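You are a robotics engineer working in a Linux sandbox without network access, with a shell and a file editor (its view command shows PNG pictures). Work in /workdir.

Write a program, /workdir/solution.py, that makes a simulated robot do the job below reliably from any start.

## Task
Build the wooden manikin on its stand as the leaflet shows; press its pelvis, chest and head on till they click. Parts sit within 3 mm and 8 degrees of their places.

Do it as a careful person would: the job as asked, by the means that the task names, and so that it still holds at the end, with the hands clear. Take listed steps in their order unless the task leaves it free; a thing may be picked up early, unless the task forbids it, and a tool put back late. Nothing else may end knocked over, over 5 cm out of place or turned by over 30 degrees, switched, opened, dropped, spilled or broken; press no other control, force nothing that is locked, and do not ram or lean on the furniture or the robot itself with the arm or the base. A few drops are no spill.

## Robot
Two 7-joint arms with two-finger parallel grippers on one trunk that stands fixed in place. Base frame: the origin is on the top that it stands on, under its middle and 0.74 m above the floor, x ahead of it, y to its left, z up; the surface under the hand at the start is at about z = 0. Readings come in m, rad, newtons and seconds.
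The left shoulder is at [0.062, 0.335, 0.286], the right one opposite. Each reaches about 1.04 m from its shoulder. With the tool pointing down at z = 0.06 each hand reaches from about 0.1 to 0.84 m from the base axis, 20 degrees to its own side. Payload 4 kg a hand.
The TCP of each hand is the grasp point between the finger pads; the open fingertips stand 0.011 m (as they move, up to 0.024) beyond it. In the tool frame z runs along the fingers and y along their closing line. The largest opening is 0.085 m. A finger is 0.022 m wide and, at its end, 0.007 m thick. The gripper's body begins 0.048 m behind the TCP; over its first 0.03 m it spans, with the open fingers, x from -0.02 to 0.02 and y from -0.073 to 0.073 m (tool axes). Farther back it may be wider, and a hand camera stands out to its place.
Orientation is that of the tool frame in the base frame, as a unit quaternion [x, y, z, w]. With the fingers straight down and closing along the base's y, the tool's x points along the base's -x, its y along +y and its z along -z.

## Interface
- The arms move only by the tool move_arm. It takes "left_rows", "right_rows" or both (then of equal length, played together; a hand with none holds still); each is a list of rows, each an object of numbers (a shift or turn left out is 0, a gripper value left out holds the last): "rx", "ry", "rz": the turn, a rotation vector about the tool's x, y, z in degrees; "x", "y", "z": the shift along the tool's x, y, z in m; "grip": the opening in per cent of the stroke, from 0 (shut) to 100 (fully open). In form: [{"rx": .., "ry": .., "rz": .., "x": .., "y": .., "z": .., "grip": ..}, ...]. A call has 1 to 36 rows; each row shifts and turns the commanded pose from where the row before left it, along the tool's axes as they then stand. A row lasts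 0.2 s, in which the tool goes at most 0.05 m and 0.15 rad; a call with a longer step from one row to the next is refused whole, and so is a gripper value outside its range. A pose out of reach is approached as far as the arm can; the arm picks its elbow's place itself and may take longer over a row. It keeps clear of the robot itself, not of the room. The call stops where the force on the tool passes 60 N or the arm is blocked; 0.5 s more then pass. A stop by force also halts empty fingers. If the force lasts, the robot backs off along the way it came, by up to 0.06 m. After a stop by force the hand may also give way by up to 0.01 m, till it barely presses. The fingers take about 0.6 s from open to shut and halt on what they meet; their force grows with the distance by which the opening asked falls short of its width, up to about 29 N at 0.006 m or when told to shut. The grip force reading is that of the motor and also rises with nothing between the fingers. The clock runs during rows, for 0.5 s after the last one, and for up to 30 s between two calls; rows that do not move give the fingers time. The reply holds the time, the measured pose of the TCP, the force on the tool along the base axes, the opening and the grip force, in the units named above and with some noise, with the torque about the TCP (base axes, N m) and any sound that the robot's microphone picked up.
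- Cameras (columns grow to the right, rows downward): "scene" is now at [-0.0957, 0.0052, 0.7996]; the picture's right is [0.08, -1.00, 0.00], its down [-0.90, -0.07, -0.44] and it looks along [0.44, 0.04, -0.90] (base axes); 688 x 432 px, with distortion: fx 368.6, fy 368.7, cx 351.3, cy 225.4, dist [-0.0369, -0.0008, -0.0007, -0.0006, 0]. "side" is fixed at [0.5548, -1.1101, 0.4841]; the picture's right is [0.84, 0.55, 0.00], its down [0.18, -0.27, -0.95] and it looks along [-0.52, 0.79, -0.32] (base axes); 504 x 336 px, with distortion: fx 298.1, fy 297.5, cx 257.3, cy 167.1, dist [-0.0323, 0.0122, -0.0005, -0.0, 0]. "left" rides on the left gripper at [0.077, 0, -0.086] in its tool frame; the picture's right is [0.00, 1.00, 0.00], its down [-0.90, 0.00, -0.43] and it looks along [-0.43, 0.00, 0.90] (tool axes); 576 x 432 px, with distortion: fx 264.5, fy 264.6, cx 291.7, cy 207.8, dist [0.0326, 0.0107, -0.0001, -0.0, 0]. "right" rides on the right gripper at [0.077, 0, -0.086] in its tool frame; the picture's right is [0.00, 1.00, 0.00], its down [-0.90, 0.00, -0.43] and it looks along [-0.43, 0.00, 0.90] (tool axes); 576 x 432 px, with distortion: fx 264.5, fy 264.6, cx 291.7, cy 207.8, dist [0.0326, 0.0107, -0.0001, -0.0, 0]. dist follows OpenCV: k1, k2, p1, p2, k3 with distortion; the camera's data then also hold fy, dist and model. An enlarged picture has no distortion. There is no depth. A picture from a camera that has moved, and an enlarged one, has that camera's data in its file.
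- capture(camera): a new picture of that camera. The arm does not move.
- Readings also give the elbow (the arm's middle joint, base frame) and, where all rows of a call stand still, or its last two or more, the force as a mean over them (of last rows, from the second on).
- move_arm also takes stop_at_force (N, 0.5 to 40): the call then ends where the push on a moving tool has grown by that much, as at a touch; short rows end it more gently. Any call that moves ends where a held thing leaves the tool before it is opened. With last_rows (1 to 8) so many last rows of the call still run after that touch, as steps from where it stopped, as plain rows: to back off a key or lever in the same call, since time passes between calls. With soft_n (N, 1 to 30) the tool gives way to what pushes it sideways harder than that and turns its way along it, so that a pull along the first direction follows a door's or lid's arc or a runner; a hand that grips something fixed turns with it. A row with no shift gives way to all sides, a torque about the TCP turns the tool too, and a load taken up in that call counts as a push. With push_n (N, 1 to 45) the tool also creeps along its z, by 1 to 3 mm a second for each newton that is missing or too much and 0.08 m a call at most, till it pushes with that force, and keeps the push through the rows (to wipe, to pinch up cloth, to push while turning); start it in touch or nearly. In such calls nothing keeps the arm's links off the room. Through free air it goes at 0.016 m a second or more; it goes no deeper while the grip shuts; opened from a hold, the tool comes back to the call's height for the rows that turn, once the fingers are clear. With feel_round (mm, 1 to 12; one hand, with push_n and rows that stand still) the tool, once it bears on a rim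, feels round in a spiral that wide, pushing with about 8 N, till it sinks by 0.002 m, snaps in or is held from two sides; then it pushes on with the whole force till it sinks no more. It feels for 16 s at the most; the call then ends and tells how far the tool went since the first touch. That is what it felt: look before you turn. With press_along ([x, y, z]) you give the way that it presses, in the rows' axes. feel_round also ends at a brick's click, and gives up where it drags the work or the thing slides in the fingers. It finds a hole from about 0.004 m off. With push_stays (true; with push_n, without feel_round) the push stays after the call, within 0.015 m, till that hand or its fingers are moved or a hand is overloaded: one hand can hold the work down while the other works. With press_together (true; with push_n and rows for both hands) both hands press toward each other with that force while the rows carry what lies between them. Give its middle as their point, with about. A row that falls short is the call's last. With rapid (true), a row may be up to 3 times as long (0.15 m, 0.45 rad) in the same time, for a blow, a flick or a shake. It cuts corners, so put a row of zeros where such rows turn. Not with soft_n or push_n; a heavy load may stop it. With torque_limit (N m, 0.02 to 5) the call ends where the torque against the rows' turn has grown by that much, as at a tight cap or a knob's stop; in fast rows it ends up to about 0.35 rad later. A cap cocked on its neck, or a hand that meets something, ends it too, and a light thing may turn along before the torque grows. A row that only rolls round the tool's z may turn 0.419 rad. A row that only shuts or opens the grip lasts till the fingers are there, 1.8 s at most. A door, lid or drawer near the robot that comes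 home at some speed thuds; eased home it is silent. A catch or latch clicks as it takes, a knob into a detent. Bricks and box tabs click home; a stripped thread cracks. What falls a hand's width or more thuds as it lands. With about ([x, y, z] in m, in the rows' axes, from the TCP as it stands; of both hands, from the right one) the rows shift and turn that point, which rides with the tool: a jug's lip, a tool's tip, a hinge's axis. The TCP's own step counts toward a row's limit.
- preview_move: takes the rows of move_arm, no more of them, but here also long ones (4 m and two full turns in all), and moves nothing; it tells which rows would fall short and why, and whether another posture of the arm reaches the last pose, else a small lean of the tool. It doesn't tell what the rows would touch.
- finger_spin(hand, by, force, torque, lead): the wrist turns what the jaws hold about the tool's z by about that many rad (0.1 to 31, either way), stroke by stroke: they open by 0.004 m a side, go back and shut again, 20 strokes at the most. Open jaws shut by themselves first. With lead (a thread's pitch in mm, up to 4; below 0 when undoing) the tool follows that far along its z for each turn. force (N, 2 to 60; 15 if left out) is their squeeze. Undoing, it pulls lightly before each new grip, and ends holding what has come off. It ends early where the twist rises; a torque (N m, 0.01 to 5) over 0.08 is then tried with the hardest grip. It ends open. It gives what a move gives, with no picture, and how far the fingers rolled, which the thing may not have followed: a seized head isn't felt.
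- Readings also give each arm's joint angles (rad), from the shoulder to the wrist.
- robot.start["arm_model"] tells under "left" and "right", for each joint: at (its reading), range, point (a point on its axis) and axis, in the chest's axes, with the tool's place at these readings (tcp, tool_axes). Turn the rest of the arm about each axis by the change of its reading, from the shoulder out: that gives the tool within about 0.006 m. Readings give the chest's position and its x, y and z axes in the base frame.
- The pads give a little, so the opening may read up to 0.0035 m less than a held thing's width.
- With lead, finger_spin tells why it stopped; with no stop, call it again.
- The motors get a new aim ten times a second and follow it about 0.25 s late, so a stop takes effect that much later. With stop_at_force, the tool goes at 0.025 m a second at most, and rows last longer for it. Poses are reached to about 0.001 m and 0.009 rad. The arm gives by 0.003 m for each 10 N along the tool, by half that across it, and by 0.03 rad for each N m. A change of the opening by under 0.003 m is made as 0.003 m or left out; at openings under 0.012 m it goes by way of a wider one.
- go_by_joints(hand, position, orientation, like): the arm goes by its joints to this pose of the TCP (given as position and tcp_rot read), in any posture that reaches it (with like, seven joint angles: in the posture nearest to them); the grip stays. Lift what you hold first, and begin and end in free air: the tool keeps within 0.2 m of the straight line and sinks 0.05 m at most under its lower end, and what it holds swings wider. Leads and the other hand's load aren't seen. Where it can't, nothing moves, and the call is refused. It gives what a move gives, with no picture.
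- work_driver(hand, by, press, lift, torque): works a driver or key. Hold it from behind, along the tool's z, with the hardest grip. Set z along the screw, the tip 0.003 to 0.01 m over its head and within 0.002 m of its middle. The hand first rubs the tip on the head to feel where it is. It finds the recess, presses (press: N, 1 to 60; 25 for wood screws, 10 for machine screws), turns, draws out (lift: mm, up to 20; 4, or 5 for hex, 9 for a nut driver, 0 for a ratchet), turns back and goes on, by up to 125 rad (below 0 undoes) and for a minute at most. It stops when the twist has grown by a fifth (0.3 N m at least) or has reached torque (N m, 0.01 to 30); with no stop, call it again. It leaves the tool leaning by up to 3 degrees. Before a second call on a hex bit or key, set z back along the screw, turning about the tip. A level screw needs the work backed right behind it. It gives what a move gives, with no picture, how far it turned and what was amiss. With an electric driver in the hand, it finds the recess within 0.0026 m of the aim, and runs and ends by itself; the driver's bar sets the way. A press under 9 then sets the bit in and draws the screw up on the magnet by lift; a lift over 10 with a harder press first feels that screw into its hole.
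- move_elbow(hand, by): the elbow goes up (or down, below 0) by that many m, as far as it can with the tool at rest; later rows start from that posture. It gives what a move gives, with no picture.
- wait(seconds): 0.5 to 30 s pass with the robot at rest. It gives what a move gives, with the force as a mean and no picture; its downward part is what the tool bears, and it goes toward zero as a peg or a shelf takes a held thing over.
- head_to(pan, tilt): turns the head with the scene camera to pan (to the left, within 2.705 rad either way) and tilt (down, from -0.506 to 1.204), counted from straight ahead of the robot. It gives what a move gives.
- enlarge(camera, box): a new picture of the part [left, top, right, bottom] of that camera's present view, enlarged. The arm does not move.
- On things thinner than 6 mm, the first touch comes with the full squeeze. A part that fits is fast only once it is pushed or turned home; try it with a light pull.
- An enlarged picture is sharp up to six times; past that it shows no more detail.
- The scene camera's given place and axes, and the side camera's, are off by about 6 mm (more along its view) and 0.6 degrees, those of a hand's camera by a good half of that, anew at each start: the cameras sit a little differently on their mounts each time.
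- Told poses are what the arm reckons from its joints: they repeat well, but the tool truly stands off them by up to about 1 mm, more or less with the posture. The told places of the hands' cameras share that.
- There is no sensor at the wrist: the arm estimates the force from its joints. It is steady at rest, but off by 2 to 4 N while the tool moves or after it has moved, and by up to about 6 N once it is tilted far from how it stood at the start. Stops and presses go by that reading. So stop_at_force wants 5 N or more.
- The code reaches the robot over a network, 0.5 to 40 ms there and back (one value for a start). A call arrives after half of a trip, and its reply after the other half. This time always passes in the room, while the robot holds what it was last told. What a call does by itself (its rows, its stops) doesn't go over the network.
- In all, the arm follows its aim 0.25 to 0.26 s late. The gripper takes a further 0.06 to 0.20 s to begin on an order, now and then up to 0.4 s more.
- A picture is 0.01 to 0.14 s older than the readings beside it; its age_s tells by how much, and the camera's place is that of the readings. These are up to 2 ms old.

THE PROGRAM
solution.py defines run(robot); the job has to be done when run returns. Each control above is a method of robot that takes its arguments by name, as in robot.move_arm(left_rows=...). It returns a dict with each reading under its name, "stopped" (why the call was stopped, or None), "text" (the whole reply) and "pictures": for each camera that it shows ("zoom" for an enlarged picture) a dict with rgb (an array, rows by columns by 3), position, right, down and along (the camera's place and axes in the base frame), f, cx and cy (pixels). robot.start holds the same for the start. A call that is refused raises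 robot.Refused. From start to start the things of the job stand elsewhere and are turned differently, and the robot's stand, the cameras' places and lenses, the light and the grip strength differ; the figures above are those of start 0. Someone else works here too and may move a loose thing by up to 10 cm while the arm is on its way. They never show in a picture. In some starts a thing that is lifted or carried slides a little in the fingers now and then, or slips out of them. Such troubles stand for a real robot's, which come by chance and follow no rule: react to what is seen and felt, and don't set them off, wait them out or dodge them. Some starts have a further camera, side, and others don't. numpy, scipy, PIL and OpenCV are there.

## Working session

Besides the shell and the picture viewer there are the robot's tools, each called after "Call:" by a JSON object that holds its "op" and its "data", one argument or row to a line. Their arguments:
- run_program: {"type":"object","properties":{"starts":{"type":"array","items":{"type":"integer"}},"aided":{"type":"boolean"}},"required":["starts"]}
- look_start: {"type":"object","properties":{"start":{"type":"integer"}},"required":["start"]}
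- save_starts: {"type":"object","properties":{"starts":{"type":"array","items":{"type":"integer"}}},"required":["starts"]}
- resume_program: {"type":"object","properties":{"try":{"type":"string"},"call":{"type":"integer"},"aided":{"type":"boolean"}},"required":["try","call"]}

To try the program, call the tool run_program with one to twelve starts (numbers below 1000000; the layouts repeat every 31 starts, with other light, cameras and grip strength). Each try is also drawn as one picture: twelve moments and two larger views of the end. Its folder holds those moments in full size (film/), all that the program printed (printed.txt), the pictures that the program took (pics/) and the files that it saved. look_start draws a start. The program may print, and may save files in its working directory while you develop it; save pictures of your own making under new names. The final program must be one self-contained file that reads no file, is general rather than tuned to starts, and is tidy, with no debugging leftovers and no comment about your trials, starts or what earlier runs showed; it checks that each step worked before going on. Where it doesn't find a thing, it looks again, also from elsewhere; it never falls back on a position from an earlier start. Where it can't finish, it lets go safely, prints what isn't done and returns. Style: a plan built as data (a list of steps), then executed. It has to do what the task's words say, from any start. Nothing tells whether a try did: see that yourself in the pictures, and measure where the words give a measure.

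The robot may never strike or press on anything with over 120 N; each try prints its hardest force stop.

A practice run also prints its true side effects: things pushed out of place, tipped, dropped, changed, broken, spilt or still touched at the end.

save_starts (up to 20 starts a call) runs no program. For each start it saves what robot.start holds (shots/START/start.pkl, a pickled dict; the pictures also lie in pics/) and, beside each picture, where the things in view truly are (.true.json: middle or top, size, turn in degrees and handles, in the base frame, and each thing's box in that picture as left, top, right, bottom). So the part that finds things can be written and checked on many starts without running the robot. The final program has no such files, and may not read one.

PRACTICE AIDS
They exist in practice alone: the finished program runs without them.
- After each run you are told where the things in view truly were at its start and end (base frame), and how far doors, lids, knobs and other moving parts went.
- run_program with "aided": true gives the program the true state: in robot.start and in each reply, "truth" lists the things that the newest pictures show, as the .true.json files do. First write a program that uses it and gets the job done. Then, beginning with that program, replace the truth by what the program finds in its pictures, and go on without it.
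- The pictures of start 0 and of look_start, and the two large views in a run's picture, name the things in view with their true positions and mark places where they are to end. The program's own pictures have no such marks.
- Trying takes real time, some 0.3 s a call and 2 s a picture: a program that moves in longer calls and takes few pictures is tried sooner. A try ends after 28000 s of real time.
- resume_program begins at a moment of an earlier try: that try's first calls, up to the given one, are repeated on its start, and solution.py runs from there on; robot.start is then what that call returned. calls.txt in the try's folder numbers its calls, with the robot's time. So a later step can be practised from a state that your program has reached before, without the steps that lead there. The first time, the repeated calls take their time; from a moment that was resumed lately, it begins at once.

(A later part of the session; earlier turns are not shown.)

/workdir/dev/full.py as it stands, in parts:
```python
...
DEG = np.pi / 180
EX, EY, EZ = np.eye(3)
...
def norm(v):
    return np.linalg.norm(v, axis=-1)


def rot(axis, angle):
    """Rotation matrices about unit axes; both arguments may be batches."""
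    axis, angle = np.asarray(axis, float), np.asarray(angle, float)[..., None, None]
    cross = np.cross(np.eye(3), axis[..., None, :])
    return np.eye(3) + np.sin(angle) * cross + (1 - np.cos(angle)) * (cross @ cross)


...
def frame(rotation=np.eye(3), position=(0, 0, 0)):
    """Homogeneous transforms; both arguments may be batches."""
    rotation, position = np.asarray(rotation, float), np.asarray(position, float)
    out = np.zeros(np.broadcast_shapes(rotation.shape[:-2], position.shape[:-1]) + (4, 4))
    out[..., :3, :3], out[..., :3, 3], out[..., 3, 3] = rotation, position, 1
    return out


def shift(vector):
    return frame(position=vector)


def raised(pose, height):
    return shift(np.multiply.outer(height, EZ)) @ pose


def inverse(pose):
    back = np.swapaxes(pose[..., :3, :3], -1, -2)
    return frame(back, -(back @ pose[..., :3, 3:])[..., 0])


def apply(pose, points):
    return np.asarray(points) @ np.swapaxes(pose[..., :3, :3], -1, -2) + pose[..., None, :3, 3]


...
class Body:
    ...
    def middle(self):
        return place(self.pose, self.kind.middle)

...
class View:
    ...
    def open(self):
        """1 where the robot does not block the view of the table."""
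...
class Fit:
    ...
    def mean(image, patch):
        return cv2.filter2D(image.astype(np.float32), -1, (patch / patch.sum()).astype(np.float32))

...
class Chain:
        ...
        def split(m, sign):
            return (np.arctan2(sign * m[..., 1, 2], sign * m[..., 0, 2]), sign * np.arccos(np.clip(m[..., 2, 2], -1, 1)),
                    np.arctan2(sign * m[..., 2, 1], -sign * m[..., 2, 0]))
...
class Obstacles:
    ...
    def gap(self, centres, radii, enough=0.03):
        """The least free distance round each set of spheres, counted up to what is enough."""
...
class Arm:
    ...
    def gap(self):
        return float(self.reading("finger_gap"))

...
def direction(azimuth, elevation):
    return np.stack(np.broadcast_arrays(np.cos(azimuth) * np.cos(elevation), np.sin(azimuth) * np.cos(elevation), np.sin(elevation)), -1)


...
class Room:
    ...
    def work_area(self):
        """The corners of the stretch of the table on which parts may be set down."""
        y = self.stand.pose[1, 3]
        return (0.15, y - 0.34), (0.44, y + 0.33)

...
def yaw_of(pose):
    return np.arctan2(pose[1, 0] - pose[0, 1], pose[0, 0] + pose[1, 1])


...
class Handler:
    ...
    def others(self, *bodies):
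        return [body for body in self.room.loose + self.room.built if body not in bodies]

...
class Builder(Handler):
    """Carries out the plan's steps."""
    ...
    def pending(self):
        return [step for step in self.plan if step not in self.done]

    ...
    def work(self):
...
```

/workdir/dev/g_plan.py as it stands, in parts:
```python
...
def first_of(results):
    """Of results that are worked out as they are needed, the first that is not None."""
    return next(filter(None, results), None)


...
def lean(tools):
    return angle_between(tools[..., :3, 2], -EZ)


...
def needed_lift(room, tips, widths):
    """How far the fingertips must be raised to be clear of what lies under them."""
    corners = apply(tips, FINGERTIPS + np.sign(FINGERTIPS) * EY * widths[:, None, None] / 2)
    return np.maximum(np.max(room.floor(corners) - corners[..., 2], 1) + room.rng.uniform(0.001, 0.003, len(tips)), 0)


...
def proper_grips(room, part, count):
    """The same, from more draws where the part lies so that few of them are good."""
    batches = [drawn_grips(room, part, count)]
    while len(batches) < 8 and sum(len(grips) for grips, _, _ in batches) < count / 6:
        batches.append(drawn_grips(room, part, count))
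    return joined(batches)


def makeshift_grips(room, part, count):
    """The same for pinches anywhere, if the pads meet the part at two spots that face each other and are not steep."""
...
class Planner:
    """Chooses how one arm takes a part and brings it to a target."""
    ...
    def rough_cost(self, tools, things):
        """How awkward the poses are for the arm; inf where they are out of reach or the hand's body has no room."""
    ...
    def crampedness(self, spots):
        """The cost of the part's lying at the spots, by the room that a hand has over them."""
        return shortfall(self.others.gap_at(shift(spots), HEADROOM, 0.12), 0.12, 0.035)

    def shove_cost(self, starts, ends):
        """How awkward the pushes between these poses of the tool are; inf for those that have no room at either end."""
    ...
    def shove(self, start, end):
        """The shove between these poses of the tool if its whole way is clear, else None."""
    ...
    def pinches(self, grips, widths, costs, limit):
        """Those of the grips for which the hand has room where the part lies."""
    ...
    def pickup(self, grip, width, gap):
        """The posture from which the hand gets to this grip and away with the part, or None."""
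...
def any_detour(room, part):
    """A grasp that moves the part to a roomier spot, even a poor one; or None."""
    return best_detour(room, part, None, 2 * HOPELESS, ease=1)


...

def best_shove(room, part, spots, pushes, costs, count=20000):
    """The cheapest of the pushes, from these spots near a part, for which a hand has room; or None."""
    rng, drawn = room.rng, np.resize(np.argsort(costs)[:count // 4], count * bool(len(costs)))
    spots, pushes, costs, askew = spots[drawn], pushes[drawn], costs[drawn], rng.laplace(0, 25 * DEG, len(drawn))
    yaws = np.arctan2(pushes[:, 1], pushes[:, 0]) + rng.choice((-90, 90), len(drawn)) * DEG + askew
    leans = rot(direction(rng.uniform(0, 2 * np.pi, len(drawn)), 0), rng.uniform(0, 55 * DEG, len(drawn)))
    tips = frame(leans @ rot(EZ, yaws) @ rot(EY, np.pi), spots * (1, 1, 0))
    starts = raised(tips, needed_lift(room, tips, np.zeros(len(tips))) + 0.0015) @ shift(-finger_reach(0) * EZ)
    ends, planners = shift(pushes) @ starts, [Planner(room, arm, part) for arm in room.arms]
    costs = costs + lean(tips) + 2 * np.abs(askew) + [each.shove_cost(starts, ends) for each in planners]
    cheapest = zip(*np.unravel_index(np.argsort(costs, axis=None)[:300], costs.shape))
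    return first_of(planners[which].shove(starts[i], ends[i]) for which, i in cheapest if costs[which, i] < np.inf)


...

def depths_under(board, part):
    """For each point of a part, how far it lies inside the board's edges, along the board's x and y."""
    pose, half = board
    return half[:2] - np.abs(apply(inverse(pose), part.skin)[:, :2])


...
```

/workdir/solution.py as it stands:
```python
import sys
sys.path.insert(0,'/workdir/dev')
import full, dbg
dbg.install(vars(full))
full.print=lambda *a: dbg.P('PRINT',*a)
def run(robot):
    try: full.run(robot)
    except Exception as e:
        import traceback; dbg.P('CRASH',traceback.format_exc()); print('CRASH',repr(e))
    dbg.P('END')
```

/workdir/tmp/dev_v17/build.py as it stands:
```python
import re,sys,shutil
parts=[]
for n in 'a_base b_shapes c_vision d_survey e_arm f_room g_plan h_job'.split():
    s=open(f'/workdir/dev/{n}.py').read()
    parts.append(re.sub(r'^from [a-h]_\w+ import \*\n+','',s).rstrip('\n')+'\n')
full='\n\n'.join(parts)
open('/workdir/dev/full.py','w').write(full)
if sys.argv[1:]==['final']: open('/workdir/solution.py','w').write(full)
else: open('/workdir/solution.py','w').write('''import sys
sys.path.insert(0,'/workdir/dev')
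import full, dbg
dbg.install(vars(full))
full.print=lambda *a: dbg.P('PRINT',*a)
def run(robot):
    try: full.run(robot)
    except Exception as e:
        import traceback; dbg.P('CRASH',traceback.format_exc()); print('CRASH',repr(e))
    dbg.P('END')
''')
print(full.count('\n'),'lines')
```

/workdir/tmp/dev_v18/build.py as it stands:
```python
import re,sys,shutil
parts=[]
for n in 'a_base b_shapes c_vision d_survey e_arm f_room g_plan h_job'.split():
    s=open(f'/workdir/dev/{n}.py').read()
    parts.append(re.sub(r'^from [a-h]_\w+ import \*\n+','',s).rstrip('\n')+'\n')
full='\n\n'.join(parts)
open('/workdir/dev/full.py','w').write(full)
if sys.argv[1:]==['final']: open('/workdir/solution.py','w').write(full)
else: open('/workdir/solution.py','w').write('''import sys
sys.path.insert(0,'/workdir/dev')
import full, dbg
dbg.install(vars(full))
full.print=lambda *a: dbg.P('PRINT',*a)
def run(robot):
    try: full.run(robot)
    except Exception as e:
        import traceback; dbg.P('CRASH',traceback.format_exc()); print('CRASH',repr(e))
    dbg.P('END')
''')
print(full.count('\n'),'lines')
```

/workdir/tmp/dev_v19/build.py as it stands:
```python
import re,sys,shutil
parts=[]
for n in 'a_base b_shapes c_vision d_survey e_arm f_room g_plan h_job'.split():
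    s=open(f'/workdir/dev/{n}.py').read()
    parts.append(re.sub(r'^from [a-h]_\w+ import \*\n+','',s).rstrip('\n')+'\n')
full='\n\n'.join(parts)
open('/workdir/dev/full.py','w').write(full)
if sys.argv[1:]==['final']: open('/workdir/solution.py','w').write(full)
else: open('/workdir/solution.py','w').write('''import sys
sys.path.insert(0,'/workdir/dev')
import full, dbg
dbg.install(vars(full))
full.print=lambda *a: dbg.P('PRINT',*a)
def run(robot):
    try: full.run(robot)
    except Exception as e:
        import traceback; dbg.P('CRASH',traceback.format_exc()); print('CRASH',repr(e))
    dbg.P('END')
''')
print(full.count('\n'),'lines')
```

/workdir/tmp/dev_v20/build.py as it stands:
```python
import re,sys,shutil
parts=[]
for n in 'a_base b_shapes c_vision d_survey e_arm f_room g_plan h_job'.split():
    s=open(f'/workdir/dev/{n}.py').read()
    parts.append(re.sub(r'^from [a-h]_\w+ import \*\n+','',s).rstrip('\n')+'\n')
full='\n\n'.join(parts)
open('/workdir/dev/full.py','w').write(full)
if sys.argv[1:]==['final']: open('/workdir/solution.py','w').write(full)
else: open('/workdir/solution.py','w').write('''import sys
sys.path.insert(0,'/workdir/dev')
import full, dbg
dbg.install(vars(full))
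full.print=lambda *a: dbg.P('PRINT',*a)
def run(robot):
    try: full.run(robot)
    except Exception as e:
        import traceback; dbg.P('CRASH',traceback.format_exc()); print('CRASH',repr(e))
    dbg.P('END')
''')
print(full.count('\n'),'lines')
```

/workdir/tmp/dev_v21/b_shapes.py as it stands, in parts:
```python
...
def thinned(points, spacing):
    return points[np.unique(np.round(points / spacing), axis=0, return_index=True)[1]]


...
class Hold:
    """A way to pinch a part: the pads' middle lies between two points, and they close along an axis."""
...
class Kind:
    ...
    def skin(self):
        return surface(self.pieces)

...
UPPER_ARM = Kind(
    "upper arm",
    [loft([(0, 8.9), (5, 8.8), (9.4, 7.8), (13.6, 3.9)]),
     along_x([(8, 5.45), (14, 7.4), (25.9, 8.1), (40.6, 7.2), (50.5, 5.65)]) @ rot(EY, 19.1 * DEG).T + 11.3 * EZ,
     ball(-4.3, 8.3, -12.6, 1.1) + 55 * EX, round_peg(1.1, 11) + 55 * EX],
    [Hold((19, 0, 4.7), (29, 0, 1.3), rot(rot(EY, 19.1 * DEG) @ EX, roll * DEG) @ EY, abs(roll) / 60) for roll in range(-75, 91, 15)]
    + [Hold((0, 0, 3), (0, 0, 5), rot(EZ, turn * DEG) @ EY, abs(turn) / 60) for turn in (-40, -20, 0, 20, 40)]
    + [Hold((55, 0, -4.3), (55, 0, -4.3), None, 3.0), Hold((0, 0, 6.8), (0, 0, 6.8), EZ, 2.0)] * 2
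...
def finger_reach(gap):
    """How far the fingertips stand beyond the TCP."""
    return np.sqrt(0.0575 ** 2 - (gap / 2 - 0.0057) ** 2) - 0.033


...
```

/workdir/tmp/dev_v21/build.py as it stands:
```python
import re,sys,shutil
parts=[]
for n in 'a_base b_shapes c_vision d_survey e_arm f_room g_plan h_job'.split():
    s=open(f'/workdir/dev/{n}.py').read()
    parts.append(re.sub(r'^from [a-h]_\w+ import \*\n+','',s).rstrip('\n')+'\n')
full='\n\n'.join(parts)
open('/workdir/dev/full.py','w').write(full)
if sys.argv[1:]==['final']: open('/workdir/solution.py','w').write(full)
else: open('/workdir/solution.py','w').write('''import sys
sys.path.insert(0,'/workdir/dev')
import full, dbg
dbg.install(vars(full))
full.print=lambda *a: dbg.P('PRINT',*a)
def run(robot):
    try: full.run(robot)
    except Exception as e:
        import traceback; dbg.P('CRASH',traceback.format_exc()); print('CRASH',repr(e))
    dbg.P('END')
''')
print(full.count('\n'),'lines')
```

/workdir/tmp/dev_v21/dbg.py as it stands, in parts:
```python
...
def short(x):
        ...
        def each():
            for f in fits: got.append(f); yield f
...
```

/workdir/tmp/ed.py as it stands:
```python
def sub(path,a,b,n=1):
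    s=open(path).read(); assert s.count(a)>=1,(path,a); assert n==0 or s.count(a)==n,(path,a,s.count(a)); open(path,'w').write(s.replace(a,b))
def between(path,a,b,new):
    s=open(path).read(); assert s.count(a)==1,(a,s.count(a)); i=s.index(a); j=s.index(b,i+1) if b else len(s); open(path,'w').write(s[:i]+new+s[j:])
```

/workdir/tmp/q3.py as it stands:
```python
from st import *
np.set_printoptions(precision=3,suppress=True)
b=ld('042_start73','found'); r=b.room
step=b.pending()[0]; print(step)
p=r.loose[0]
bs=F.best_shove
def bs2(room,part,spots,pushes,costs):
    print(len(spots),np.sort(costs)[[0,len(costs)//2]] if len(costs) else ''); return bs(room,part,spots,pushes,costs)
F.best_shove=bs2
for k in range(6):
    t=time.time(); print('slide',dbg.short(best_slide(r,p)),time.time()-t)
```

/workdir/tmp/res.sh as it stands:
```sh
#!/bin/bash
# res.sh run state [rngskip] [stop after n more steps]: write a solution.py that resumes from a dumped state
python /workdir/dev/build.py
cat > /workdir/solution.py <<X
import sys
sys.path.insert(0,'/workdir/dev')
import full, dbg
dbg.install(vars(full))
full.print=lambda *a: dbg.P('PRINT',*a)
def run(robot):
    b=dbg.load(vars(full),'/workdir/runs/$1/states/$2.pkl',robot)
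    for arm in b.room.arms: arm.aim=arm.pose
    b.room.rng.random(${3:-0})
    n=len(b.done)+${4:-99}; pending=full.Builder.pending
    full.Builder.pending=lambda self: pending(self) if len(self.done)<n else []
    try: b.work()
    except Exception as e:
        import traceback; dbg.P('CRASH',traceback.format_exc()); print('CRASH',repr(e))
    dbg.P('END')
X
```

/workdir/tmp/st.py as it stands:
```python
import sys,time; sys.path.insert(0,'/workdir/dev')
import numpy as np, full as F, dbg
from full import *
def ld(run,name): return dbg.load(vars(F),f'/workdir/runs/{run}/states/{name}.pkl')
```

```bash
cd /workdir/tmp && cat > q7.py <<'X'
from st import *
np.set_printoptions(precision=3,suppress=True)
for a in sys.argv[1:]:
    b=ld(*a.split(':')); r=b.room
    step=b.pending()[0]; p=[q for q in r.loose if q.kind is step.kind][0]; print(a,step,dbg.short(p),np.degrees(yaw_of(p.pose)),p.pose[2,:3])
    for name,g in (('proper',proper_grips(r,p,40000)),('make',makeshift_grips(r,p,60000))):
        grips,w,c=g; picks=p.pose@inverse(grips)
        for arm in r.arms:
            pl=Planner(r,arm,p,ease=1); rc=pl.rough_cost(picks,pl.others)
            pi=pl.pinches(*g,32); ok=[i for i in np.argsort(pi.costs)[:40] if pl.pickup(pi.grips[i],pi.widths[i],pi.gaps[i]) is not None]
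            print(name,arm.hand,len(grips),(rc<np.inf).sum(),len(pi.costs),len(ok),[(pi.costs[i].round(1),(p.pose@inverse(pi.grips[i]))[:3,3],(p.pose@inverse(pi.grips[i]))[:3,2]) for i in ok[:2]])
    col=np.array([0.062,-0.335]); im=np.full((500,500,3),255,np.uint8)
    px=lambda q:(int((q[0])*2000),int((-0.22-q[1])*2000))
    for q in p.skin: cv2.circle(im,px(q),1,(0,160,255),-1)
    for rad in (0.046,0.059): cv2.circle(im,px(col),int(rad*2000),(0,0,0))
    pose,h=r.boards[1]; c=apply(pose,np.array([(1,1,0),(1,-1,0),(-1,-1,0),(-1,1,0),(1,1,0)])*h)
    cv2.polylines(im,[np.array([px(q) for q in c])],True,(0,160,0)); cv2.imwrite('m.png',im)
X
python q7.py 042_start73:found 043_start73:s248
```

```text
042_start73:found put on the right upper arm upper arm@[ 124.869 -349.44     7.802] -88.80310561488635 [-0.042  0.994 -0.103]
proper left 11028 955 0 0 []
proper right 11028 619 0 0 []
make left 126 4 0 0 []
make right 126 1 0 0 []
043_start73:s248 put on the right upper arm upper arm@[ 134.367 -339.257    8.529] -50.091234045844544 [0.111 0.558 0.822]
proper left 12607 1153 0 0 []
proper right 12607 640 0 0 []
make left 167 7 0 0 []
make right 167 3 0 0 []
```

View /workdir/tmp/m.png

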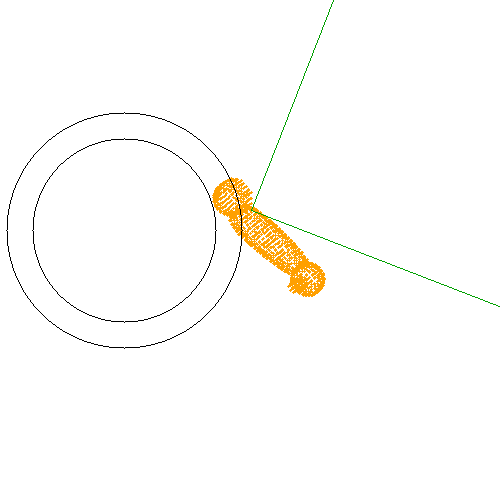

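```bash
cd /workdir/tmp && cat > q8.py <<'X'
from st import *
np.set_printoptions(precision=3,suppress=True)
b=ld('042_start73','found'); r=b.room
p=r.loose[0]; p0=p.pose.copy(); c=np.array([0.121,-0.326,0])
for ang in (0,5,10,15,20,25,30):
    p.pose=shift(c)@frame(rot(EZ,ang*DEG))@shift(-c)@p0
    out=[]
    for name,g in (('proper',proper_grips(r,p,12000)),('make',makeshift_grips(r,p,20000))):
        for arm in r.arms:
            pl=Planner(r,arm,p,ease=1)
            pi=pl.pinches(*g,32); ok=[i for i in np.argsort(pi.costs)[:20] if pl.pickup(pi.grips[i],pi.widths[i],pi.gaps[i]) is not None]
            out.append((len(pi.costs),len(ok)))
    print(ang,out,dbg.short(any_detour(r,p)),flush=True)
X
time python q8.py
```

```text
0 [(0, 0), (0, 0), (0, 0), (0, 0)] 
5 [(0, 0), (0, 0), (0, 0), (0, 0)] 
10 [(0, 0), (0, 0), (0, 0), (0, 0)] 
15 [(0, 0), (0, 0), (0, 0), (0, 0)] 
20 [(0, 0), (0, 0), (0, 0), (0, 0)] 
25 [(0, 0), (0, 0), (0, 0), (0, 0)] 
30 [(0, 0), (0, 0), (0, 0), (0, 0)] 
real	0m16.219s
user	0m13.615s
sys	0m2.563s
```

```bash
cd /workdir/tmp && grep -n "^class Hold" -B1 -A10 ../dev/b_shapes.py; cat > q8.py <<'X'
from st import *
np.set_printoptions(precision=3,suppress=True)
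UPPER_ARM.holds=[Hold((55,0,-0.8),(55,0,-0.8),EZ,3.0)]*4+[Hold((55,0,-4.3),(55,0,-4.3),rot(EX,a*DEG)@EY,3.0) for a in range(-45,46,15)]+[Hold((33, 0, -0.1), (42, 0, -3.2), rot(rot(EY, 19.1 * DEG) @ EX, roll * DEG) @ EY, 3) for roll in range(-75, 91, 15)]
def ev(r,p):
    out=[]
    g=proper_grips(r,p,12000)
    for arm in r.arms:
        pl=Planner(r,arm,p,ease=1)
        pi=pl.pinches(*g,32); ok=[i for i in np.argsort(pi.costs)[:20] if pl.pickup(pi.grips[i],pi.widths[i],pi.gaps[i]) is not None]
        out.append((len(pi.costs),len(ok),[(pi.costs[i].round(1),pi.widths[i].round(3),inverse(pi.grips[i])[:3,3]) for i in ok[:1]]))
    print(len(g[0]),out,dbg.short(any_detour(r,p)),flush=True)
b=ld('042_start73','found'); r=b.room
p=r.loose[0]; p0=p.pose.copy(); c=np.array([0.121,-0.326,0])
for ang in (0,5,10,15,20,25,30):
    p.pose=shift(c)@frame(rot(EZ,ang*DEG))@shift(-c)@p0; print(ang); ev(r,p)
b=ld('043_start73','s248'); r=b.room; ev(r,[q for q in r.loose if q.kind is UPPER_ARM][0])
X
time python q8.py
```

```text
49-@dataclass
50:class Hold:
51-    """A way to pinch a part: the pads' middle lies between two points, and they close along an axis."""
52-    start: tuple
53-    end: tuple
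54-    closing: tuple = None       # None: any way across the part's own z
55-    cost: float = 0.0
56-    width: float = 0.0          # less than this between the pads, and they bear on a taper that may wedge out
57-
58-
59-class Kind:
60-    """A sort of part. Its origin is the mouth of its socket, and its z points up once it is seated."""
0
2084 [(0, 0, []), (0, 0, [])] 
5
2075 [(0, 0, []), (0, 0, [])] 
10
2144 [(0, 0, []), (0, 0, [])] 
15
2996 [(0, 0, []), (5, 4, [(np.float64(14.6), np.float64(0.014), array([ 0.044,  0.023, -0.01 ]))])] 
20
2872 [(0, 0, []), (5, 5, [(np.float64(10.6), np.float64(0.014), array([ 0.047,  0.022, -0.011]))])] G(right upper arm@[ 132.653 -346.703    7.802] w15.0 gap20.0 cost15.4 z[-0.514  0.382 -0.768] rise8)
25
2727 [(0, 0, []), (8, 8, [(np.float64(11.3), np.float64(0.014), array([ 0.046,  0.022, -0.011]))])] G(right upper arm@[ 134.413 -345.608    7.802] w14.1 gap19.1 cost13.4 z[-0.568  0.362 -0.739] rise8)
30
2321 [(0, 0, []), (10, 3, [(np.float64(12.8), np.float64(0.014), array([ 0.045,  0.021, -0.01 ]))])] G(right upper arm@[ 136.071 -344.365    7.802] w14.5 gap19.5 cost17.1 z[-0.585  0.299 -0.754] rise8)
1659 [(0, 0, []), (0, 0, [])] 
real	0m13.917s
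user	0m12.928s
sys	0m1.322s
```

```bash
cd /workdir/tmp && python - <<'X'
from ed import *
g='../dev/g_plan.py'
between(g,'def best_shove(','def depths_under','''def best_shove(room, part, spots, pushes, costs, count=12000):
    """The cheapest of the pushes, from these spots near a part, for which a hand has room and comes low enough; or None."""
    rng, drawn = room.rng, np.resize(np.argsort(costs)[:count // 4], count)
    spots, pushes, askew = spots[drawn], pushes[drawn], rng.laplace(0, 25 * DEG, count)
    yaws = np.arctan2(pushes[:, 1], pushes[:, 0]) + rng.choice((-90, 90), count) * DEG + askew
    leans = rot(direction(rng.uniform(0, 2 * np.pi, count), 0), rng.uniform(0, 55 * DEG, count))
    tips = frame(leans @ rot(EZ, yaws) @ rot(EY, np.pi), spots * (1, 1, 0))
    lifts = needed_lift(room, tips, np.zeros(count)) + 0.0015
    starts = raised(tips, lifts) @ shift(-finger_reach(0) * EZ)
    ends, planners = shift(pushes) @ starts, [Planner(room, arm, part) for arm in room.arms]
    costs = np.where(lifts < part.skin[:, 2].max() - 0.003, costs[drawn] + lean(tips) + 2 * np.abs(askew), np.inf)
    costs = costs + [each.shove_cost(starts, ends) for each in planners]
    cheapest = zip(*np.unravel_index(np.argsort(costs, axis=None)[:300], costs.shape))
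    return first_of(planners[which].shove(starts[i], ends[i]) for which, i in cheapest if costs[which, i] < np.inf)


def best_slide(room, part, count=10000):
    """A shove that slides a part, or swings one end of it a little, to where a hand has more room; or None. A part on a peg stays."""
    rng, floor = room.rng, room.floor(part.middle[None])[0]
    if part.skin[:, 2].min() > floor + 0.004 or floor > 0 and part.pose[2, 2] > 0.8:
        return None
    planner, body = Planner(room, room.arms[0], part), np.r_[[part.middle], thinned(part.skin, 0.01)]
    ways, swings = direction(rng.uniform(0, 2 * np.pi, count), 0), rng.random((count, 1)) < 0.5
    lengths, sides = np.where(swings, 0.018, rng.uniform(0.04, 0.12, (count, 1))), np.cross(EZ, ways)
    along, across = (each @ (body - part.middle).T for each in (ways, sides))
    aside = 0.8 * swings * np.take_along_axis(across, rng.integers(len(body), size=(count, 1)), 1)
    lead = rng.uniform(0.01, 0.03, (count, 1))
    behind = lead - np.min(along, 1, where=np.abs(across - aside) < 0.012, initial=0.01, keepdims=True)
    moves = (lengths * np.clip(1 + (across - aside) * aside / part.kind.radius ** 2, 0, 1))[..., None] * ways[:, None]
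    paths = (body + np.linspace(0, 1, 5)[:, None, None, None] * moves).reshape(-1, 3)
    blocked = ((room.floor(paths) > floor) | (planner.others.gap(paths[:, None], np.zeros(1), 0.008) < 0.007)).reshape(5, count, -1)
    barred = (blocked[1:].any(0) & ~blocked[0]).mean(1)
    spots = np.r_[[part.middle], part.middle + moves[:, 0]]
    astray, cramped = norm(spots[:, :2] - np.clip(spots[:, :2], *room.work_area())), planner.crampedness(spots)
    useful = (astray[1:] <= astray[0]) & (cramped[1:] < cramped[0] + 1) & (barred < 0.1)
    costs = np.where(useful, (cramped + astray / 0.02)[1:] + 3 * swings[:, 0] + barred / 0.03, np.inf)
    return best_shove(room, part, part.middle + aside * sides - behind * ways, (lead + lengths - 0.007) * ways, costs)


''')
sub(g,'np.resize(np.argsort(costs)[:count // 4], count)','np.resize(np.argsort(costs)[:max(np.isfinite(costs).sum(), 1)], count)')
sub('../dev/b_shapes.py','''    + [Hold((0, 0, 3), (0, 0, 5), rot(EZ''','''    + [Hold((35, 0, -0.8), (42, 0, -3.2), rot(rot(EY, 19.1 * DEG) @ EX, roll * DEG) @ EY, 5.0) for roll in range(-60, 91, 30)]
    + [Hold((0, 0, 3), (0, 0, 5), rot(EZ''')
X
python ../dev/build.py; sed -i 's/print(len(spots),/print(np.isfinite(costs).sum(),/' q3.py; time python q3.py; time python q2.py 2>&1 | head -7
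```

```text
2520 lines
put on the right upper arm
2424 [5.688   inf]
slide S(left [ 119.44  -397.058   28.954] -> [ 145.75  -367.722   28.954] z[-0.598 -0.245 -0.763]) 2.35390043258667
2526 [5.662   inf]
slide S(right [ 125.331 -390.595   30.028] -> [ 147.147 -373.627   30.028] z[-0.69  -0.059 -0.722]) 2.0132153034210205
2467 [5.782   inf]
slide S(left [ 126.293 -386.741   32.245] -> [ 140.298 -364.192   32.245] z[-0.548 -0.215 -0.809]) 1.9015614986419678
2420 [5.933   inf]
slide S(right [ 116.69  -388.717   30.475] -> [ 145.597 -370.233   30.475] z[-0.728 -0.091 -0.679]) 1.5260117053985596
2436 [5.81  inf]
slide S(right [ 123.991 -386.57    30.057] -> [ 142.518 -364.553   30.057] z[-0.677 -0.18  -0.713]) 1.6769132614135742
2436 [5.866   inf]
slide S(left [ 133.877 -390.478   31.691] -> [ 144.24  -365.152   31.691] z[-0.584 -0.309 -0.751]) 2.0258071422576904
s616 foot@[ 72.61 234.2    6.02] 17.8 S(left [ 42.03 248.62  28.47] -> [ 86.41 178.93  28.47] z[ 0.69  0.3  -0.66]) 2.1s
s793 foot@[ 70.64 235.6    6.05] 18.2 S(right [ 37.28 250.1   30.68] -> [ 88.9  207.65  30.68] z[ 0.26  0.32 -0.91]) 2.0s
s325 chest@[ 92.01 112.33  14.74] 2.5 S(right [ 70.02 176.65  30.21] -> [115.92  66.1   30.21] z[-0.16 -0.09 -0.98]) 6.0s
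s325 thigh@[361.23 213.45  35.25] 0.8 S(left [382.8  170.19  31.48] -> [347.34 224.29  31.48] z[-0.01  0.44 -0.9 ]) 4.8s
s325 thigh@[ 83.82 508.84  34.62] 3.3 S(left [ 47.78 483.9   29.66] -> [ 95.84 563.03  29.66] z[ 0.66 -0.34 -0.67]) 2.1s
s325 foot@[400.77 237.05   6.51] 5.0 S(left [404.44 272.95  29.47] -> [389.1  147.56  29.47] z[ 0.05  0.19 -0.98]) 3.8s
s325 foot@[ 61.96 215.62   5.02] 13.7 S(right [ 35.11 239.07  30.93] -> [ 90.21 178.83  30.93] z[-0.15  0.41 -0.9 ]) 2.1s
real	0m12.281s
user	0m13.639s
sys	0m1.976s

real	0m29.924s
user	0m31.782s
sys	0m4.130s
```

```bash
cd /workdir && python - <<'X'
s=open('tmp/res.sh').read()
if 'LIMIT' not in s:
    s=s.replace("    try: b.work()\n","    import time; T=time.time(); ch=full.Builder.choose\n    def ch2(self,*a):\n        if time.time()-T>${LIMIT:-420}: raise RuntimeError('time')\n        return ch(self,*a)\n    full.Builder.choose=ch2\n    try: b.work()\n")
    open('tmp/res.sh','w').write(s)
X
tmp/res.sh 042_start73 found 0 1
```

```text
2520 lines
```

Call:
{"op": "resume_program", "data": {
  "try": "042_start73",
  "call": 837
}}

```text
start 73: the program ran to its end; ended at 2395 s after 353 calls; force stops 0; side effects: none; picture: runs/044_start73/film.png
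truly, at the start (base frame, m): manikin foot middle [0.394, 0.199, 0.016], turned -26.0 degrees; manikin shin middle [0.423, -0.149, 0.036], turned -176.0 degrees; manikin thigh middle [0.176, 0.313, 0.036], turned -177.0 degrees; manikin foot middle [0.404, 0.006, 0.016], turned 22.0 degrees; manikin shin middle [0.145, -0.077, 0.036], turned 106.0 degrees; manikin thigh middle [0.273, -0.379, 0.05], turned -79.0 degrees; manikin waist middle [0.144, 0.165, 0.009], turned -59.0 degrees; manikin upper arm middle [0.252, 0.313, 0.008], turned -23.0 degrees; manikin forearm middle [0.246, -0.266, 0.052], turned -111.0 degrees; manikin upper arm middle [0.147, -0.344, 0.015], turned -80.0 degrees; manikin forearm middle [0.22, -0.331, 0.052], turned -111.0 degrees; manikin pelvis middle [0.116, 0.206, 0.013], turned -42.0 degrees; manikin chest middle [0.122, -0.192, 0.017], turned 33.0 degrees; manikin head middle [0.421, -0.068, 0.014], turned 55.0 degrees; manikin leaflet middle [0.595, -0.058, 0.133], turned -87.0 degrees; peg board middle [0.283, 0.18, 0.021], turned -90.0 degrees
truly, at the end (base frame, m): manikin foot middle [0.241, -0.026, 0.026], turned -90.0 degrees; manikin shin middle [0.25, -0.026, 0.067], turned -6.0 degrees; manikin thigh middle [0.25, 0.007, 0.128], turned -76.0 degrees; manikin foot middle [0.24, 0.007, 0.026], turned -90.0 degrees; manikin shin middle [0.25, 0.007, 0.067], turned 113.0 degrees; manikin thigh middle [0.25, -0.027, 0.128], turned 52.0 degrees; manikin waist middle [0.25, -0.01, 0.198], turned 154.0 degrees; manikin upper arm middle [0.25, -0.075, 0.245], turned -90.0 degrees; manikin forearm middle [0.44, 0.314, 0.038], turned -58.0 degrees; manikin upper arm middle [0.128, -0.334, 0.008], turned -64.0 degrees;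 manikin forearm middle [0.393, -0.281, 0.038], turned -117.0 degrees; manikin pelvis middle [0.25, -0.01, 0.188], turned -90.0 degrees; manikin chest middle [0.25, -0.01, 0.243], turned -90.0 degrees; manikin head middle [0.25, -0.01, 0.289], turned 84.0 degrees; acrylic pane middle [0.33, -0.68, 0.053], turned -90.0 degrees; window mount middle [0.37, -0.68, 0.053], turned -90.0 degrees
CRASH RuntimeError('time')
```

```bash
cd /workdir; grep -v "locate" runs/044_start73/log.txt | cut -c1-200 | grep -vE "settle|height_left" | head -70
```

```text
    0 c0    put put on the right upper arm
    0 c0     choose put on the right upper arm  
    5 c0     shove S(right [ 129.49 -391.12   30.78] -> [ 145.89 -369.05   30.78] z[-0.7  -0.07 -0.71])
   14 c6        > move_arm right {'stop_at_force': 8} None [] pos [ 129.7 -390.2   30.9] F [ 0.8 -1.4  0.9]
   15 c7        > move_arm right {'stop_at_force': 12} None [] pos [ 146.7 -368.8   32.1] F [ 0.9 -3.2  2.7]
   17 c9     survey 
   58 c36    found 3 of 3 views 16 []
   58 c36    choose put on the right upper arm  
   62 c36    shove S(right [ 134.19 -375.29   31.77] -> [ 154.73 -359.3    31.77] z[-0.65 -0.01 -0.76])
   75 c42       > move_arm right {'stop_at_force': 8} None [] pos [ 133.7 -375.8   31.9] F [ 1.6 -0.4  0.4]
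   76 c43       > move_arm right {'stop_at_force': 12} None [] pos [ 153.6 -360.4   33.7] F [-1.  -5.2  6.7]
   77 c45    survey 
  111 c76    found 3 of 3 views 16 []
  111 c76    choose put on the right upper arm  
  115 c76    pick G(left forearm@[ 248.18 -263.79   52.35] w14.7 gap19.7 cost0.6 z[-0.01 -0.02 -1.  ] rise8)
  123 c83     fit1 pick forearm d[-0.4  0.1  0.4] r[ 0.  -0.1 -0.5] 121-1/122,125-7/140 a0.95 
  124 c85       > move_arm left {'stop_at_force': 8} None [] pos [ 248.6 -262.3   47.4] F [-0.8  1.   3.3]
  127 c90     check_load left
  128 c91      fit2 fit_load forearm d[-2.1  0.1  1.7] r[-0.1  1.6  0.7] 78-0/131 a0.93 
  137 c94      fit3 fit_load forearm d[-0.4  0.1  0.5] r[-0.1  0.2  2.6] 79-0/128,60-3/65 a0.94 
  137 c94    set_down left 
  137 c94     bring left 
  142 c97      check_load left
  142 c98       fit4 fit_load forearm d[ 1.1  0.2 -0.2] r[ 0.2 -1.5 -0.1] 31-0/127 a0.86 
  145 c100      > move_arm left {'stop_at_force': 5} None [] pos [439.9 316.2  33.7] F [-1.9 -0.5  4.1]
  145 c100    let_go left 0.0293
  147 c105    fit5 set_down forearm d[-0.3 -0.   0.6] r[-0.  -0.2  3.3] 131-1/132,112-1/113 a0.97 
  147 c105   choose put on the right upper arm  
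  150 c105   shove S(left [ 133.31 -280.84   30.33] -> [ 139.11 -303.94   30.33] z[-0.37 -0.33 -0.87])
  157 c110      > move_arm left {'stop_at_force': 8} None [] pos [ 132.8 -280.6   30.5] F [-1.1  0.3  4.7]
  157 c111      > move_arm left {'stop_at_force': 12} None [] pos [ 137.9 -303.2   32.8] F [-4.   6.   8.1]
  159 c113   survey 
  202 c146   found 3 of 3 views 16 []
  202 c146   choose put on the right upper arm  
  205 c146   shove S(left [ 133.8  -271.4    30.21] -> [ 141.98 -304.63   30.21] z[-0.53 -0.32 -0.79])
  215 c153      > move_arm left {'stop_at_force': 8} None [] pos [ 134.  -270.8   30.4] F [-1.4  1.   3.2]
  216 c154      > move_arm left {'stop_at_force': 12} None [] pos [ 142.  -304.1   31. ] F [-4.   3.7  4.6]
  217 c156   survey 
  261 c189   found 3 of 3 views 16 []
  261 c189   choose put on the right upper arm  
  265 c189   shove S(left [ 139.16 -289.38   31.52] -> [ 150.56 -321.72   31.52] z[-0.45 -0.32 -0.83])
  274 c196      > move_arm left {'stop_at_force': 8} None [] pos [ 138.9 -289.8   31.7] F [-2.4  1.5  3.9]
  275 c197      > move_arm left {'stop_at_force': 12} None [] pos [ 149.8 -320.9   32.2] F [-3.3  5.   2.5]
  276 c199   survey 
  319 c232   found 3 of 3 views 16 []
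  319 c232   choose put on the right upper arm  
  323 c232   shove S(left [ 141.66 -299.56   30.56] -> [ 147.74 -321.1    30.56] z[-0.41 -0.38 -0.83])
  330 c238      > move_arm left {'stop_at_force': 8} None [] pos [ 140.9 -300.2   30. ] F [-0.7  1.2  2.3]
  331 c239      > move_arm left {'stop_at_force': 12} None [] pos [ 147.8 -320.8   30.1] F [-1.6  2.3  1.2]
  332 c241   survey 
  373 c274   found 3 of 3 views 16 []
  373 c274   choose put on the right upper arm  
  376 c274   shove S(left [ 134.59 -273.5    30.58] -> [ 141.58 -302.92   30.58] z[-0.63 -0.29 -0.72])
  386 c280      > move_arm left {'stop_at_force': 8} None [] pos [ 134.3 -273.6   30.5] F [-2.1  2.6  2.8]
  387 c281      > move_arm left {'stop_at_force': 12} None [] pos [ 141.1 -302.5   30.3] F [-2.9  2.9  1.3]
  388 c283   survey 
  430 c319   found 3 of 3 views 16 []
  430 c319   !! Trouble the upper arm does not get to its place
  430 c319  PRINT Trouble at 'put on the right upper arm': the upper arm does not get to its place.
  430 c319  recover
  430 c319   free_hands
  430 c319   review
  443 c326   survey 
  484 c353   found 3 of 3 views 16 []
  484 c353  put put on the right upper arm
  484 c353   !! RuntimeError time
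  484 c353   Traceback (most recent call last):
  File "/workdir/dev/dbg.py", line 56, in g
    try: return f(self,*a,**k)
                ~^^^^^^^^^^^^^
```

```bash
cd /workdir && for r in 034_start61 035_start61 036_start54 037_start54; do echo "== $r"; grep -o "runs/[^']*" runs/$r/solution.py; grep -E "n=len|rng" runs/$r/solution.py; head -1 runs/$r/calls.txt; grep -n -m1 -i "resum" runs/$r/calls.txt; grep -E " shove " runs/$r/log.txt | cut -c1-150; tail -2 runs/$r/log.txt | cut -c1-100; wc -l runs/$r/calls.txt; done
```

```text
== 034_start61
runs/033_start61/states/s616.pkl
    b.room.rng.random(0)
1 1.6 s move_arm
  543 c28    shove S(right [170.64 133.68  41.71] -> [273.21  90.65  41.71] z[-0.02 -0.01 -1.  ])
 1772 c1228 PRINT The manikin is built.
 1772 c1228 END
1844 runs/034_start61/calls.txt
== 035_start61
runs/033_start61/states/s495.pkl
    b.room.rng.random(0)
    n=len(b.done)+2; pending=full.Builder.pending
1 1.6 s move_arm
  512 c124   shove S(right [ 43.45 237.3   31.73] -> [108.71 206.47  31.73] z[-0.11  0.5  -0.86])
  997 c346   shove S(right [219.08 205.93  42.39] -> [285.14 237.99  42.39] z[-0.04 -0.01 -1.  ])
 1339 c594  PRINT The manikin is built.
 1339 c594  END
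1088 runs/035_start61/calls.txt
== 036_start54
runs/030_start54/states/s452.pkl
    b.room.rng.random(0)
    n=len(b.done)+1; pending=full.Builder.pending
1 1.2 s move_arm
  399 c73    shove S(left [290.1  896.46  29.32] -> [288.03 845.78  29.32] z[-0.03  0.08 -1.  ])
  425 c104  PRINT Not done: put on the pelvis; press the pelvis till it clicks; put on the waist; pu
  425 c104  END
556 runs/036_start54/calls.txt
== 037_start54
runs/030_start54/states/s452.pkl
    b.room.rng.random(0)
    n=len(b.done)+1; pending=full.Builder.pending
1 1.2 s move_arm
  140 c73    shove S(left [290.28 895.59  29.32] -> [287.81 846.14  29.32] z[-0.03  0.08 -1.  ])
  264 c182  PRINT The manikin is built.
  264 c182  END
634 runs/037_start54/calls.txt
```

```bash
cd /workdir/tmp && python - <<'X'
from ed import *
g='../dev/g_plan.py'
between(g,'def best_slide(','def depths_under','''def best_slide(room, part, count=4000):
    """A shove that slides a part to where a hand has more room to take it; None if there is none, or if the part may sit on a peg."""
    floor = room.floor(part.middle[None])[0]
    if part.skin[:, 2].min() > floor + 0.004 or floor > 0 and part.pose[2, 2] > 0.8:
        return None
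    planner, body = Planner(room, room.arms[0], part), thinned(part.skin, 0.012)
    ways, lengths = direction(room.rng.uniform(0, 2 * np.pi, count), 0), room.rng.uniform(0.04, 0.12, (count, 1))
    lead = room.rng.uniform(0.012, 0.03, (count, 1))
    behind = lead - np.min(ways @ (part.skin - part.middle).T, 1, keepdims=True)
    paths = (body + np.linspace(0.2, 1, 5)[:, None, None] * (lengths * ways)[:, None, None]).reshape(count, -1, 3)
    free = (room.floor(paths).max(1) <= floor) & (planner.others.gap(paths, np.zeros(1), 0.008) > 0.007)
    spots = np.r_[[part.middle], part.middle + lengths * ways]
    astray, cramped = norm(spots[:, :2] - np.clip(spots[:, :2], *room.work_area())), planner.crampedness(spots)
    costs = np.where(free & (astray[1:] <= astray[0]) & (cramped[1:] < cramped[0] + 1), (cramped + astray / 0.02)[1:], np.inf)
    return best_shove(room, part, part.middle - behind * ways, (behind + lengths - 0.008) * ways, costs)


''')
X
python ../dev/build.py; diff dev_v21/g_plan.py ../dev/g_plan.py; diff dev_v21/b_shapes.py ../dev/b_shapes.py;  diff dev_v21/e_arm.py ../dev/e_arm.py; time python q2.py 2>&1 | head -7
```

```text
2514 lines
194,195c194
<         self.before = room.things(arm, self.without, extra=[part], parked=True)
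<         self.carrying = room.things(arm, self.without, parked=True)
---
>         self.others = room.things(arm, self.without, parked=True)
197a197,204
>     def things_with(self, pose):
>         """The other things, and the part itself at a pose."""
>         return self.room.things(self.arm, self.without, extra=[Body(self.part.kind, pose)], parked=True)
> 
>     @cached_property
>     def before(self):
>         return self.things_with(self.part.pose)
> 
199,200c206
<         self.target, self.poses = target, target.pose @ target.turns
<         self.after = self.room.things(self.arm, self.without, extra=[Body(self.part.kind, target.pose)], parked=True)
---
>         self.target, self.poses, self.after = target, target.pose @ target.turns, self.things_with(target.pose)
225c231
<             costs = np.maximum(costs, self.tightness(self.carrying, tools, np.array([hand_balls(width) for width in widths])))
---
>             costs = np.maximum(costs, self.tightness(self.others, tools, np.array([hand_balls(width) for width in widths])))
244c250,259
<         return shortfall(self.carrying.gap_at(shift(spots), HEADROOM, 0.12), 0.12, 0.035)
---
>         return shortfall(self.others.gap_at(shift(spots), HEADROOM, 0.12), 0.12, 0.035)
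> 
>     def shove_cost(self, starts, ends):
>         """How awkward the pushes between these poses of the tool are; inf for those that have no room at either end."""
>         cost = self.rough_cost(starts, self.before) + self.rough_cost(ends, self.others)
>         for things, tools in ((self.before, starts), (self.others, ends)):
>             maybe = np.flatnonzero(cost < np.inf)
>             if len(maybe):
>                 cost[maybe[things.gap_at(tools[maybe], hand_balls(0), 0.004) < 0.003]] = np.inf
>         return cost
250c265
<         if self.tightness(self.before, swept(way), hand).max() > 2 or self.carrying.gap_at(swept([*out, end, start]), hand).min() < 0.003:
---
>         if self.tightness(self.before, swept(way), hand).max() > 2 or self.others.gap_at(swept([*out, end, start]), hand).min() < 0.003:
252c267
<         posture = self.arm.posture_for(np.array([*way, end, *out]), self.carrying, 0.012, self.slack)
---
>         posture = self.arm.posture_for(np.array([*way, end, *out]), self.others, 0.012, self.slack)
261c276
<         cost = max(self.tightness(self.carrying, swept(way + [tool]), hand).max(),
---
>         cost = max(self.tightness(self.others, swept(way + [tool]), hand).max(),
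263c278
<         if cost == np.inf or self.carrying.gap_at(swept(way), load).min() < 0.003 - self.ease:
---
>         if cost == np.inf or self.others.gap_at(swept(way), load).min() < 0.003 - self.ease:
265,266c280,281
<         posture = self.arm.posture_for(np.array(way + out), self.carrying, 0.008 - 5 * self.ease, self.slack)
<         if posture is None or self.carrying.gap_at(np.array([way[0], out[0]]), both).min() < 0.012 - 4 * self.ease:
---
>         posture = self.arm.posture_for(np.array(way + out), self.others, 0.008 - 5 * self.ease, self.slack)
>         if posture is None or self.others.gap_at(np.array([way[0], out[0]]), both).min() < 0.012 - 4 * self.ease:
285c300
<         costs = costs + self.rough_cost(picks, self.before)
---
>         costs = costs + self.rough_cost(picks, self.others)
290c305
<         gaps[maybe], tight = self.best_opening(self.before, picks[maybe], widths[maybe])
---
>         gaps[maybe], tight = self.best_opening(self.others, picks[maybe], widths[maybe])
296,297c311,312
<         tool, hand = self.part.pose @ inverse(grip), hand_balls(gap)
<         both = np.concatenate([hand_balls(width), carried_balls(self.part.kind, grip)])
---
>         tool, hand, load = self.part.pose @ inverse(grip), hand_balls(gap), carried_balls(self.part.kind, grip)
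>         both, margin = np.concatenate([hand_balls(width), load]), 0.001 - self.ease
299,302c314,317
<         if (self.tightness(self.before, swept(way), hand).max() == np.inf
<                 or self.carrying.gap_at(swept([tool, lift[0]]), hand_balls(width)).min() < 0.001 - self.ease
<                 or self.carrying.gap_at(swept(lift), both).min() < 0.001 - self.ease
<                 or min(self.before.gap_at(way[0], hand), self.carrying.gap_at(lift[-1], both)) < 0.012 - 4 * self.ease):
---
>         if (self.tightness(self.others, swept(way), hand).max() == np.inf
>                 or self.others.gap_at(swept([tool, *lift]), hand_balls(width)).min() < margin
>                 or self.others.gap_at(swept(lift), load).min() < min(margin, 1.25 * self.others.gap_at(tool, load))
>                 or min(self.others.gap_at(way[0], hand), self.others.gap_at(lift[-1], both)) < 0.012 - 4 * self.ease):
304c319
<         return self.arm.posture_for(np.array(way + lift), self.carrying, 0.004 - self.ease, self.slack)
---
>         return self.arm.posture_for(np.array(way + lift), self.others, 0.004 - self.ease, self.slack)
414,418c429,434
< def best_shove(room, part, spots, pushes, costs):
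<     """The cheapest of the pushes, from these spots near a part, for which a hand has room; or None."""
<     rng, count = room.rng, len(spots)
<     yaws = np.arctan2(pushes[:, 1], pushes[:, 0]) + rng.normal(rng.choice((-90, 90), count), 15) * DEG
<     leans = rot(direction(rng.uniform(0, 2 * np.pi, count), 0), rng.uniform(0, 50 * DEG, count))
---
> def best_shove(room, part, spots, pushes, costs, count=12000):
>     """The cheapest of the pushes, from these spots near a part, for which a hand has room and comes low enough; or None."""
>     rng, drawn = room.rng, np.resize(np.argsort(costs)[:max(np.isfinite(costs).sum(), 1)], count)
>     spots, pushes, askew = spots[drawn], pushes[drawn], rng.laplace(0, 25 * DEG, count)
>     yaws = np.arctan2(pushes[:, 1], pushes[:, 0]) + rng.choice((-90, 90), count) * DEG + askew
>     leans = rot(direction(rng.uniform(0, 2 * np.pi, count), 0), rng.uniform(0, 55 * DEG, count))
420c436,437
<     starts = raised(tips, needed_lift(room, tips, np.zeros(count)) + 0.0015) @ shift(-finger_reach(0) * EZ)
---
>     lifts = needed_lift(room, tips, np.zeros(count)) + 0.0015
>     starts = raised(tips, lifts) @ shift(-finger_reach(0) * EZ)
422c439,440
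<     costs = np.array([costs + lean(tips) + each.rough_cost(starts, each.before) + each.rough_cost(ends, each.carrying) for each in planners])
---
>     costs = np.where(lifts < part.skin[:, 2].max() - 0.003, costs[drawn] + lean(tips) + 2 * np.abs(askew), np.inf)
>     costs = costs + [each.shove_cost(starts, ends) for each in planners]
434c452,453
<     behind = 0.018 - np.min(ways @ (part.skin - part.middle).T, 1, keepdims=True)
---
>     lead = room.rng.uniform(0.012, 0.03, (count, 1))
>     behind = lead - np.min(ways @ (part.skin - part.middle).T, 1, keepdims=True)
436c455
<     free = (room.floor(paths).max(1) <= floor) & (planner.carrying.gap(paths, np.zeros(1), 0.008) > 0.007)
---
>     free = (room.floor(paths).max(1) <= floor) & (planner.others.gap(paths, np.zeros(1), 0.008) > 0.007)
149a150
>     + [Hold((35, 0, -0.8), (42, 0, -3.2), rot(rot(EY, 19.1 * DEG) @ EX, roll * DEG) @ EY, 5.0) for roll in range(-60, 91, 30)]
222c222
<         """Spheres that cover the arm, as it stands or in another posture."""
---
>         """Spheres that cover the arm, as it stands or in another posture; the fine ones leave out the margins."""
226c226
<                                np.c_[links, np.full(len(links), 0.058)], self.column])
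---
>                                np.c_[links, np.full(len(links), 0.058)], self.column - (0, 0, 0, 0.011 * fine)])
s616 foot@[ 72.61 234.2    6.02] 17.8 S(right [ 51.71 242.49  29.22] -> [110.01 182.97  29.22] z[-0.09  0.63 -0.77]) 1.4s
s793 foot@[ 70.64 235.6    6.05] 18.2 S(right [ 47.97 246.21  31.39] -> [110.99 197.45  31.39] z[-0.21  0.45 -0.87]) 1.0s
s325 chest@[ 92.01 112.33  14.74] 2.5 S(right [96.59 57.14 30.2 ] -> [ 96.88 147.56  30.2 ] z[-0.2  -0.13 -0.97]) 2.9s
s325 thigh@[361.23 213.45  35.25] 0.8 S(left [379.05 174.92  29.24] -> [348.56 237.54  29.24] z[-0.08  0.24 -0.97]) 3.7s
s325 thigh@[ 83.82 508.84  34.62] 3.3 S(left [ 48.23 495.1   29.83] -> [105.6  563.11  29.83] z[ 0.41 -0.68 -0.6 ]) 1.2s
s325 foot@[400.77 237.05   6.51] 5.0 S(left [407.46 275.76  28.77] -> [383.98 123.92  28.77] z[ 0.01  0.28 -0.96]) 3.4s
s325 foot@[ 61.96 215.62   5.02] 13.7 S(right [ 38.05 235.16  30.53] -> [114.77 166.78  30.53] z[-0.28  0.32 -0.91]) 1.7s
real	0m19.547s
user	0m20.141s
sys	0m1.536s
```

```bash
cd /workdir && tmp/res.sh 030_start54 s452 0 1
```

```text
2514 lines
```

Call:
{"op": "resume_program", "data": {
  "try": "030_start54",
  "call": 452
}}

```text
start 54: the program ran to its end; ended at 1023 s after 172 calls; force stops 0; side effects: none; picture: runs/045_start54/film.png
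truly, at the start (base frame, m): manikin foot middle [0.429, 0.452, 0.016], turned -178.0 degrees; manikin shin middle [0.427, 0.397, 0.036], turned 137.0 degrees; manikin thigh middle [0.271, 0.803, 0.051], turned 10.0 degrees; manikin foot middle [0.25, 0.4, 0.03], turned -51.0 degrees; manikin shin middle [0.346, 0.576, 0.036], turned -35.0 degrees; manikin thigh middle [0.444, 0.66, 0.036], turned 19.0 degrees; manikin waist middle [0.325, 0.871, 0.009], turned 116.0 degrees; manikin upper arm middle [0.404, 0.583, 0.008], turned -76.0 degrees; manikin forearm middle [0.294, 0.36, 0.052], turned -90.0 degrees; manikin upper arm middle [0.166, 0.231, 0.008], turned 120.0 degrees; manikin forearm middle [0.294, 0.29, 0.052], turned -90.0 degrees; manikin pelvis middle [0.246, 0.676, 0.027], turned -123.0 degrees; manikin chest middle [0.381, 0.295, 0.031], turned 158.0 degrees; manikin head middle [0.128, 0.782, 0.014], turned 105.0 degrees; window mount middle [0.37, -0.13, 0.053], turned -90.0 degrees; ball and cone sketch middle [0.41, -0.13, 0.053], turned -90.0 degrees
truly, at the end (base frame, m): manikin foot middle [0.24, 0.558, 0.026], turned -91.0 degrees; manikin shin middle [0.25, 0.523, 0.067], turned 113.0 degrees; manikin thigh middle [0.25, 0.558, 0.128], turned -41.0 degrees; manikin foot middle [0.24, 0.524, 0.026], turned -89.0 degrees; manikin shin middle [0.25, 0.558, 0.067], turned 52.0 degrees; manikin thigh middle [0.25, 0.523, 0.128], turned 170.0 degrees; manikin waist middle [0.324, 0.86, 0.013], turned -166.0 degrees; manikin upper arm middle [0.404, 0.583, 0.008], turned -76.0 degrees; manikin forearm middle [0.294, 0.36, 0.052], turned -90.0 degrees; manikin upper arm middle [0.166, 0.231, 0.008], turned 120.0 degrees; manikin forearm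 middle [0.294, 0.29, 0.052], turned -90.0 degrees; manikin pelvis middle [0.25, 0.541, 0.189], turned -90.0 degrees; manikin chest middle [0.381, 0.295, 0.031], turned 158.0 degrees; manikin head middle [0.128, 0.782, 0.014], turned 105.0 degrees; manikin stand middle [0.25, 0.541, 0.086], turned -90.0 degrees; peg board middle [0.296, 0.363, 0.021], turned -90.0 degrees
```

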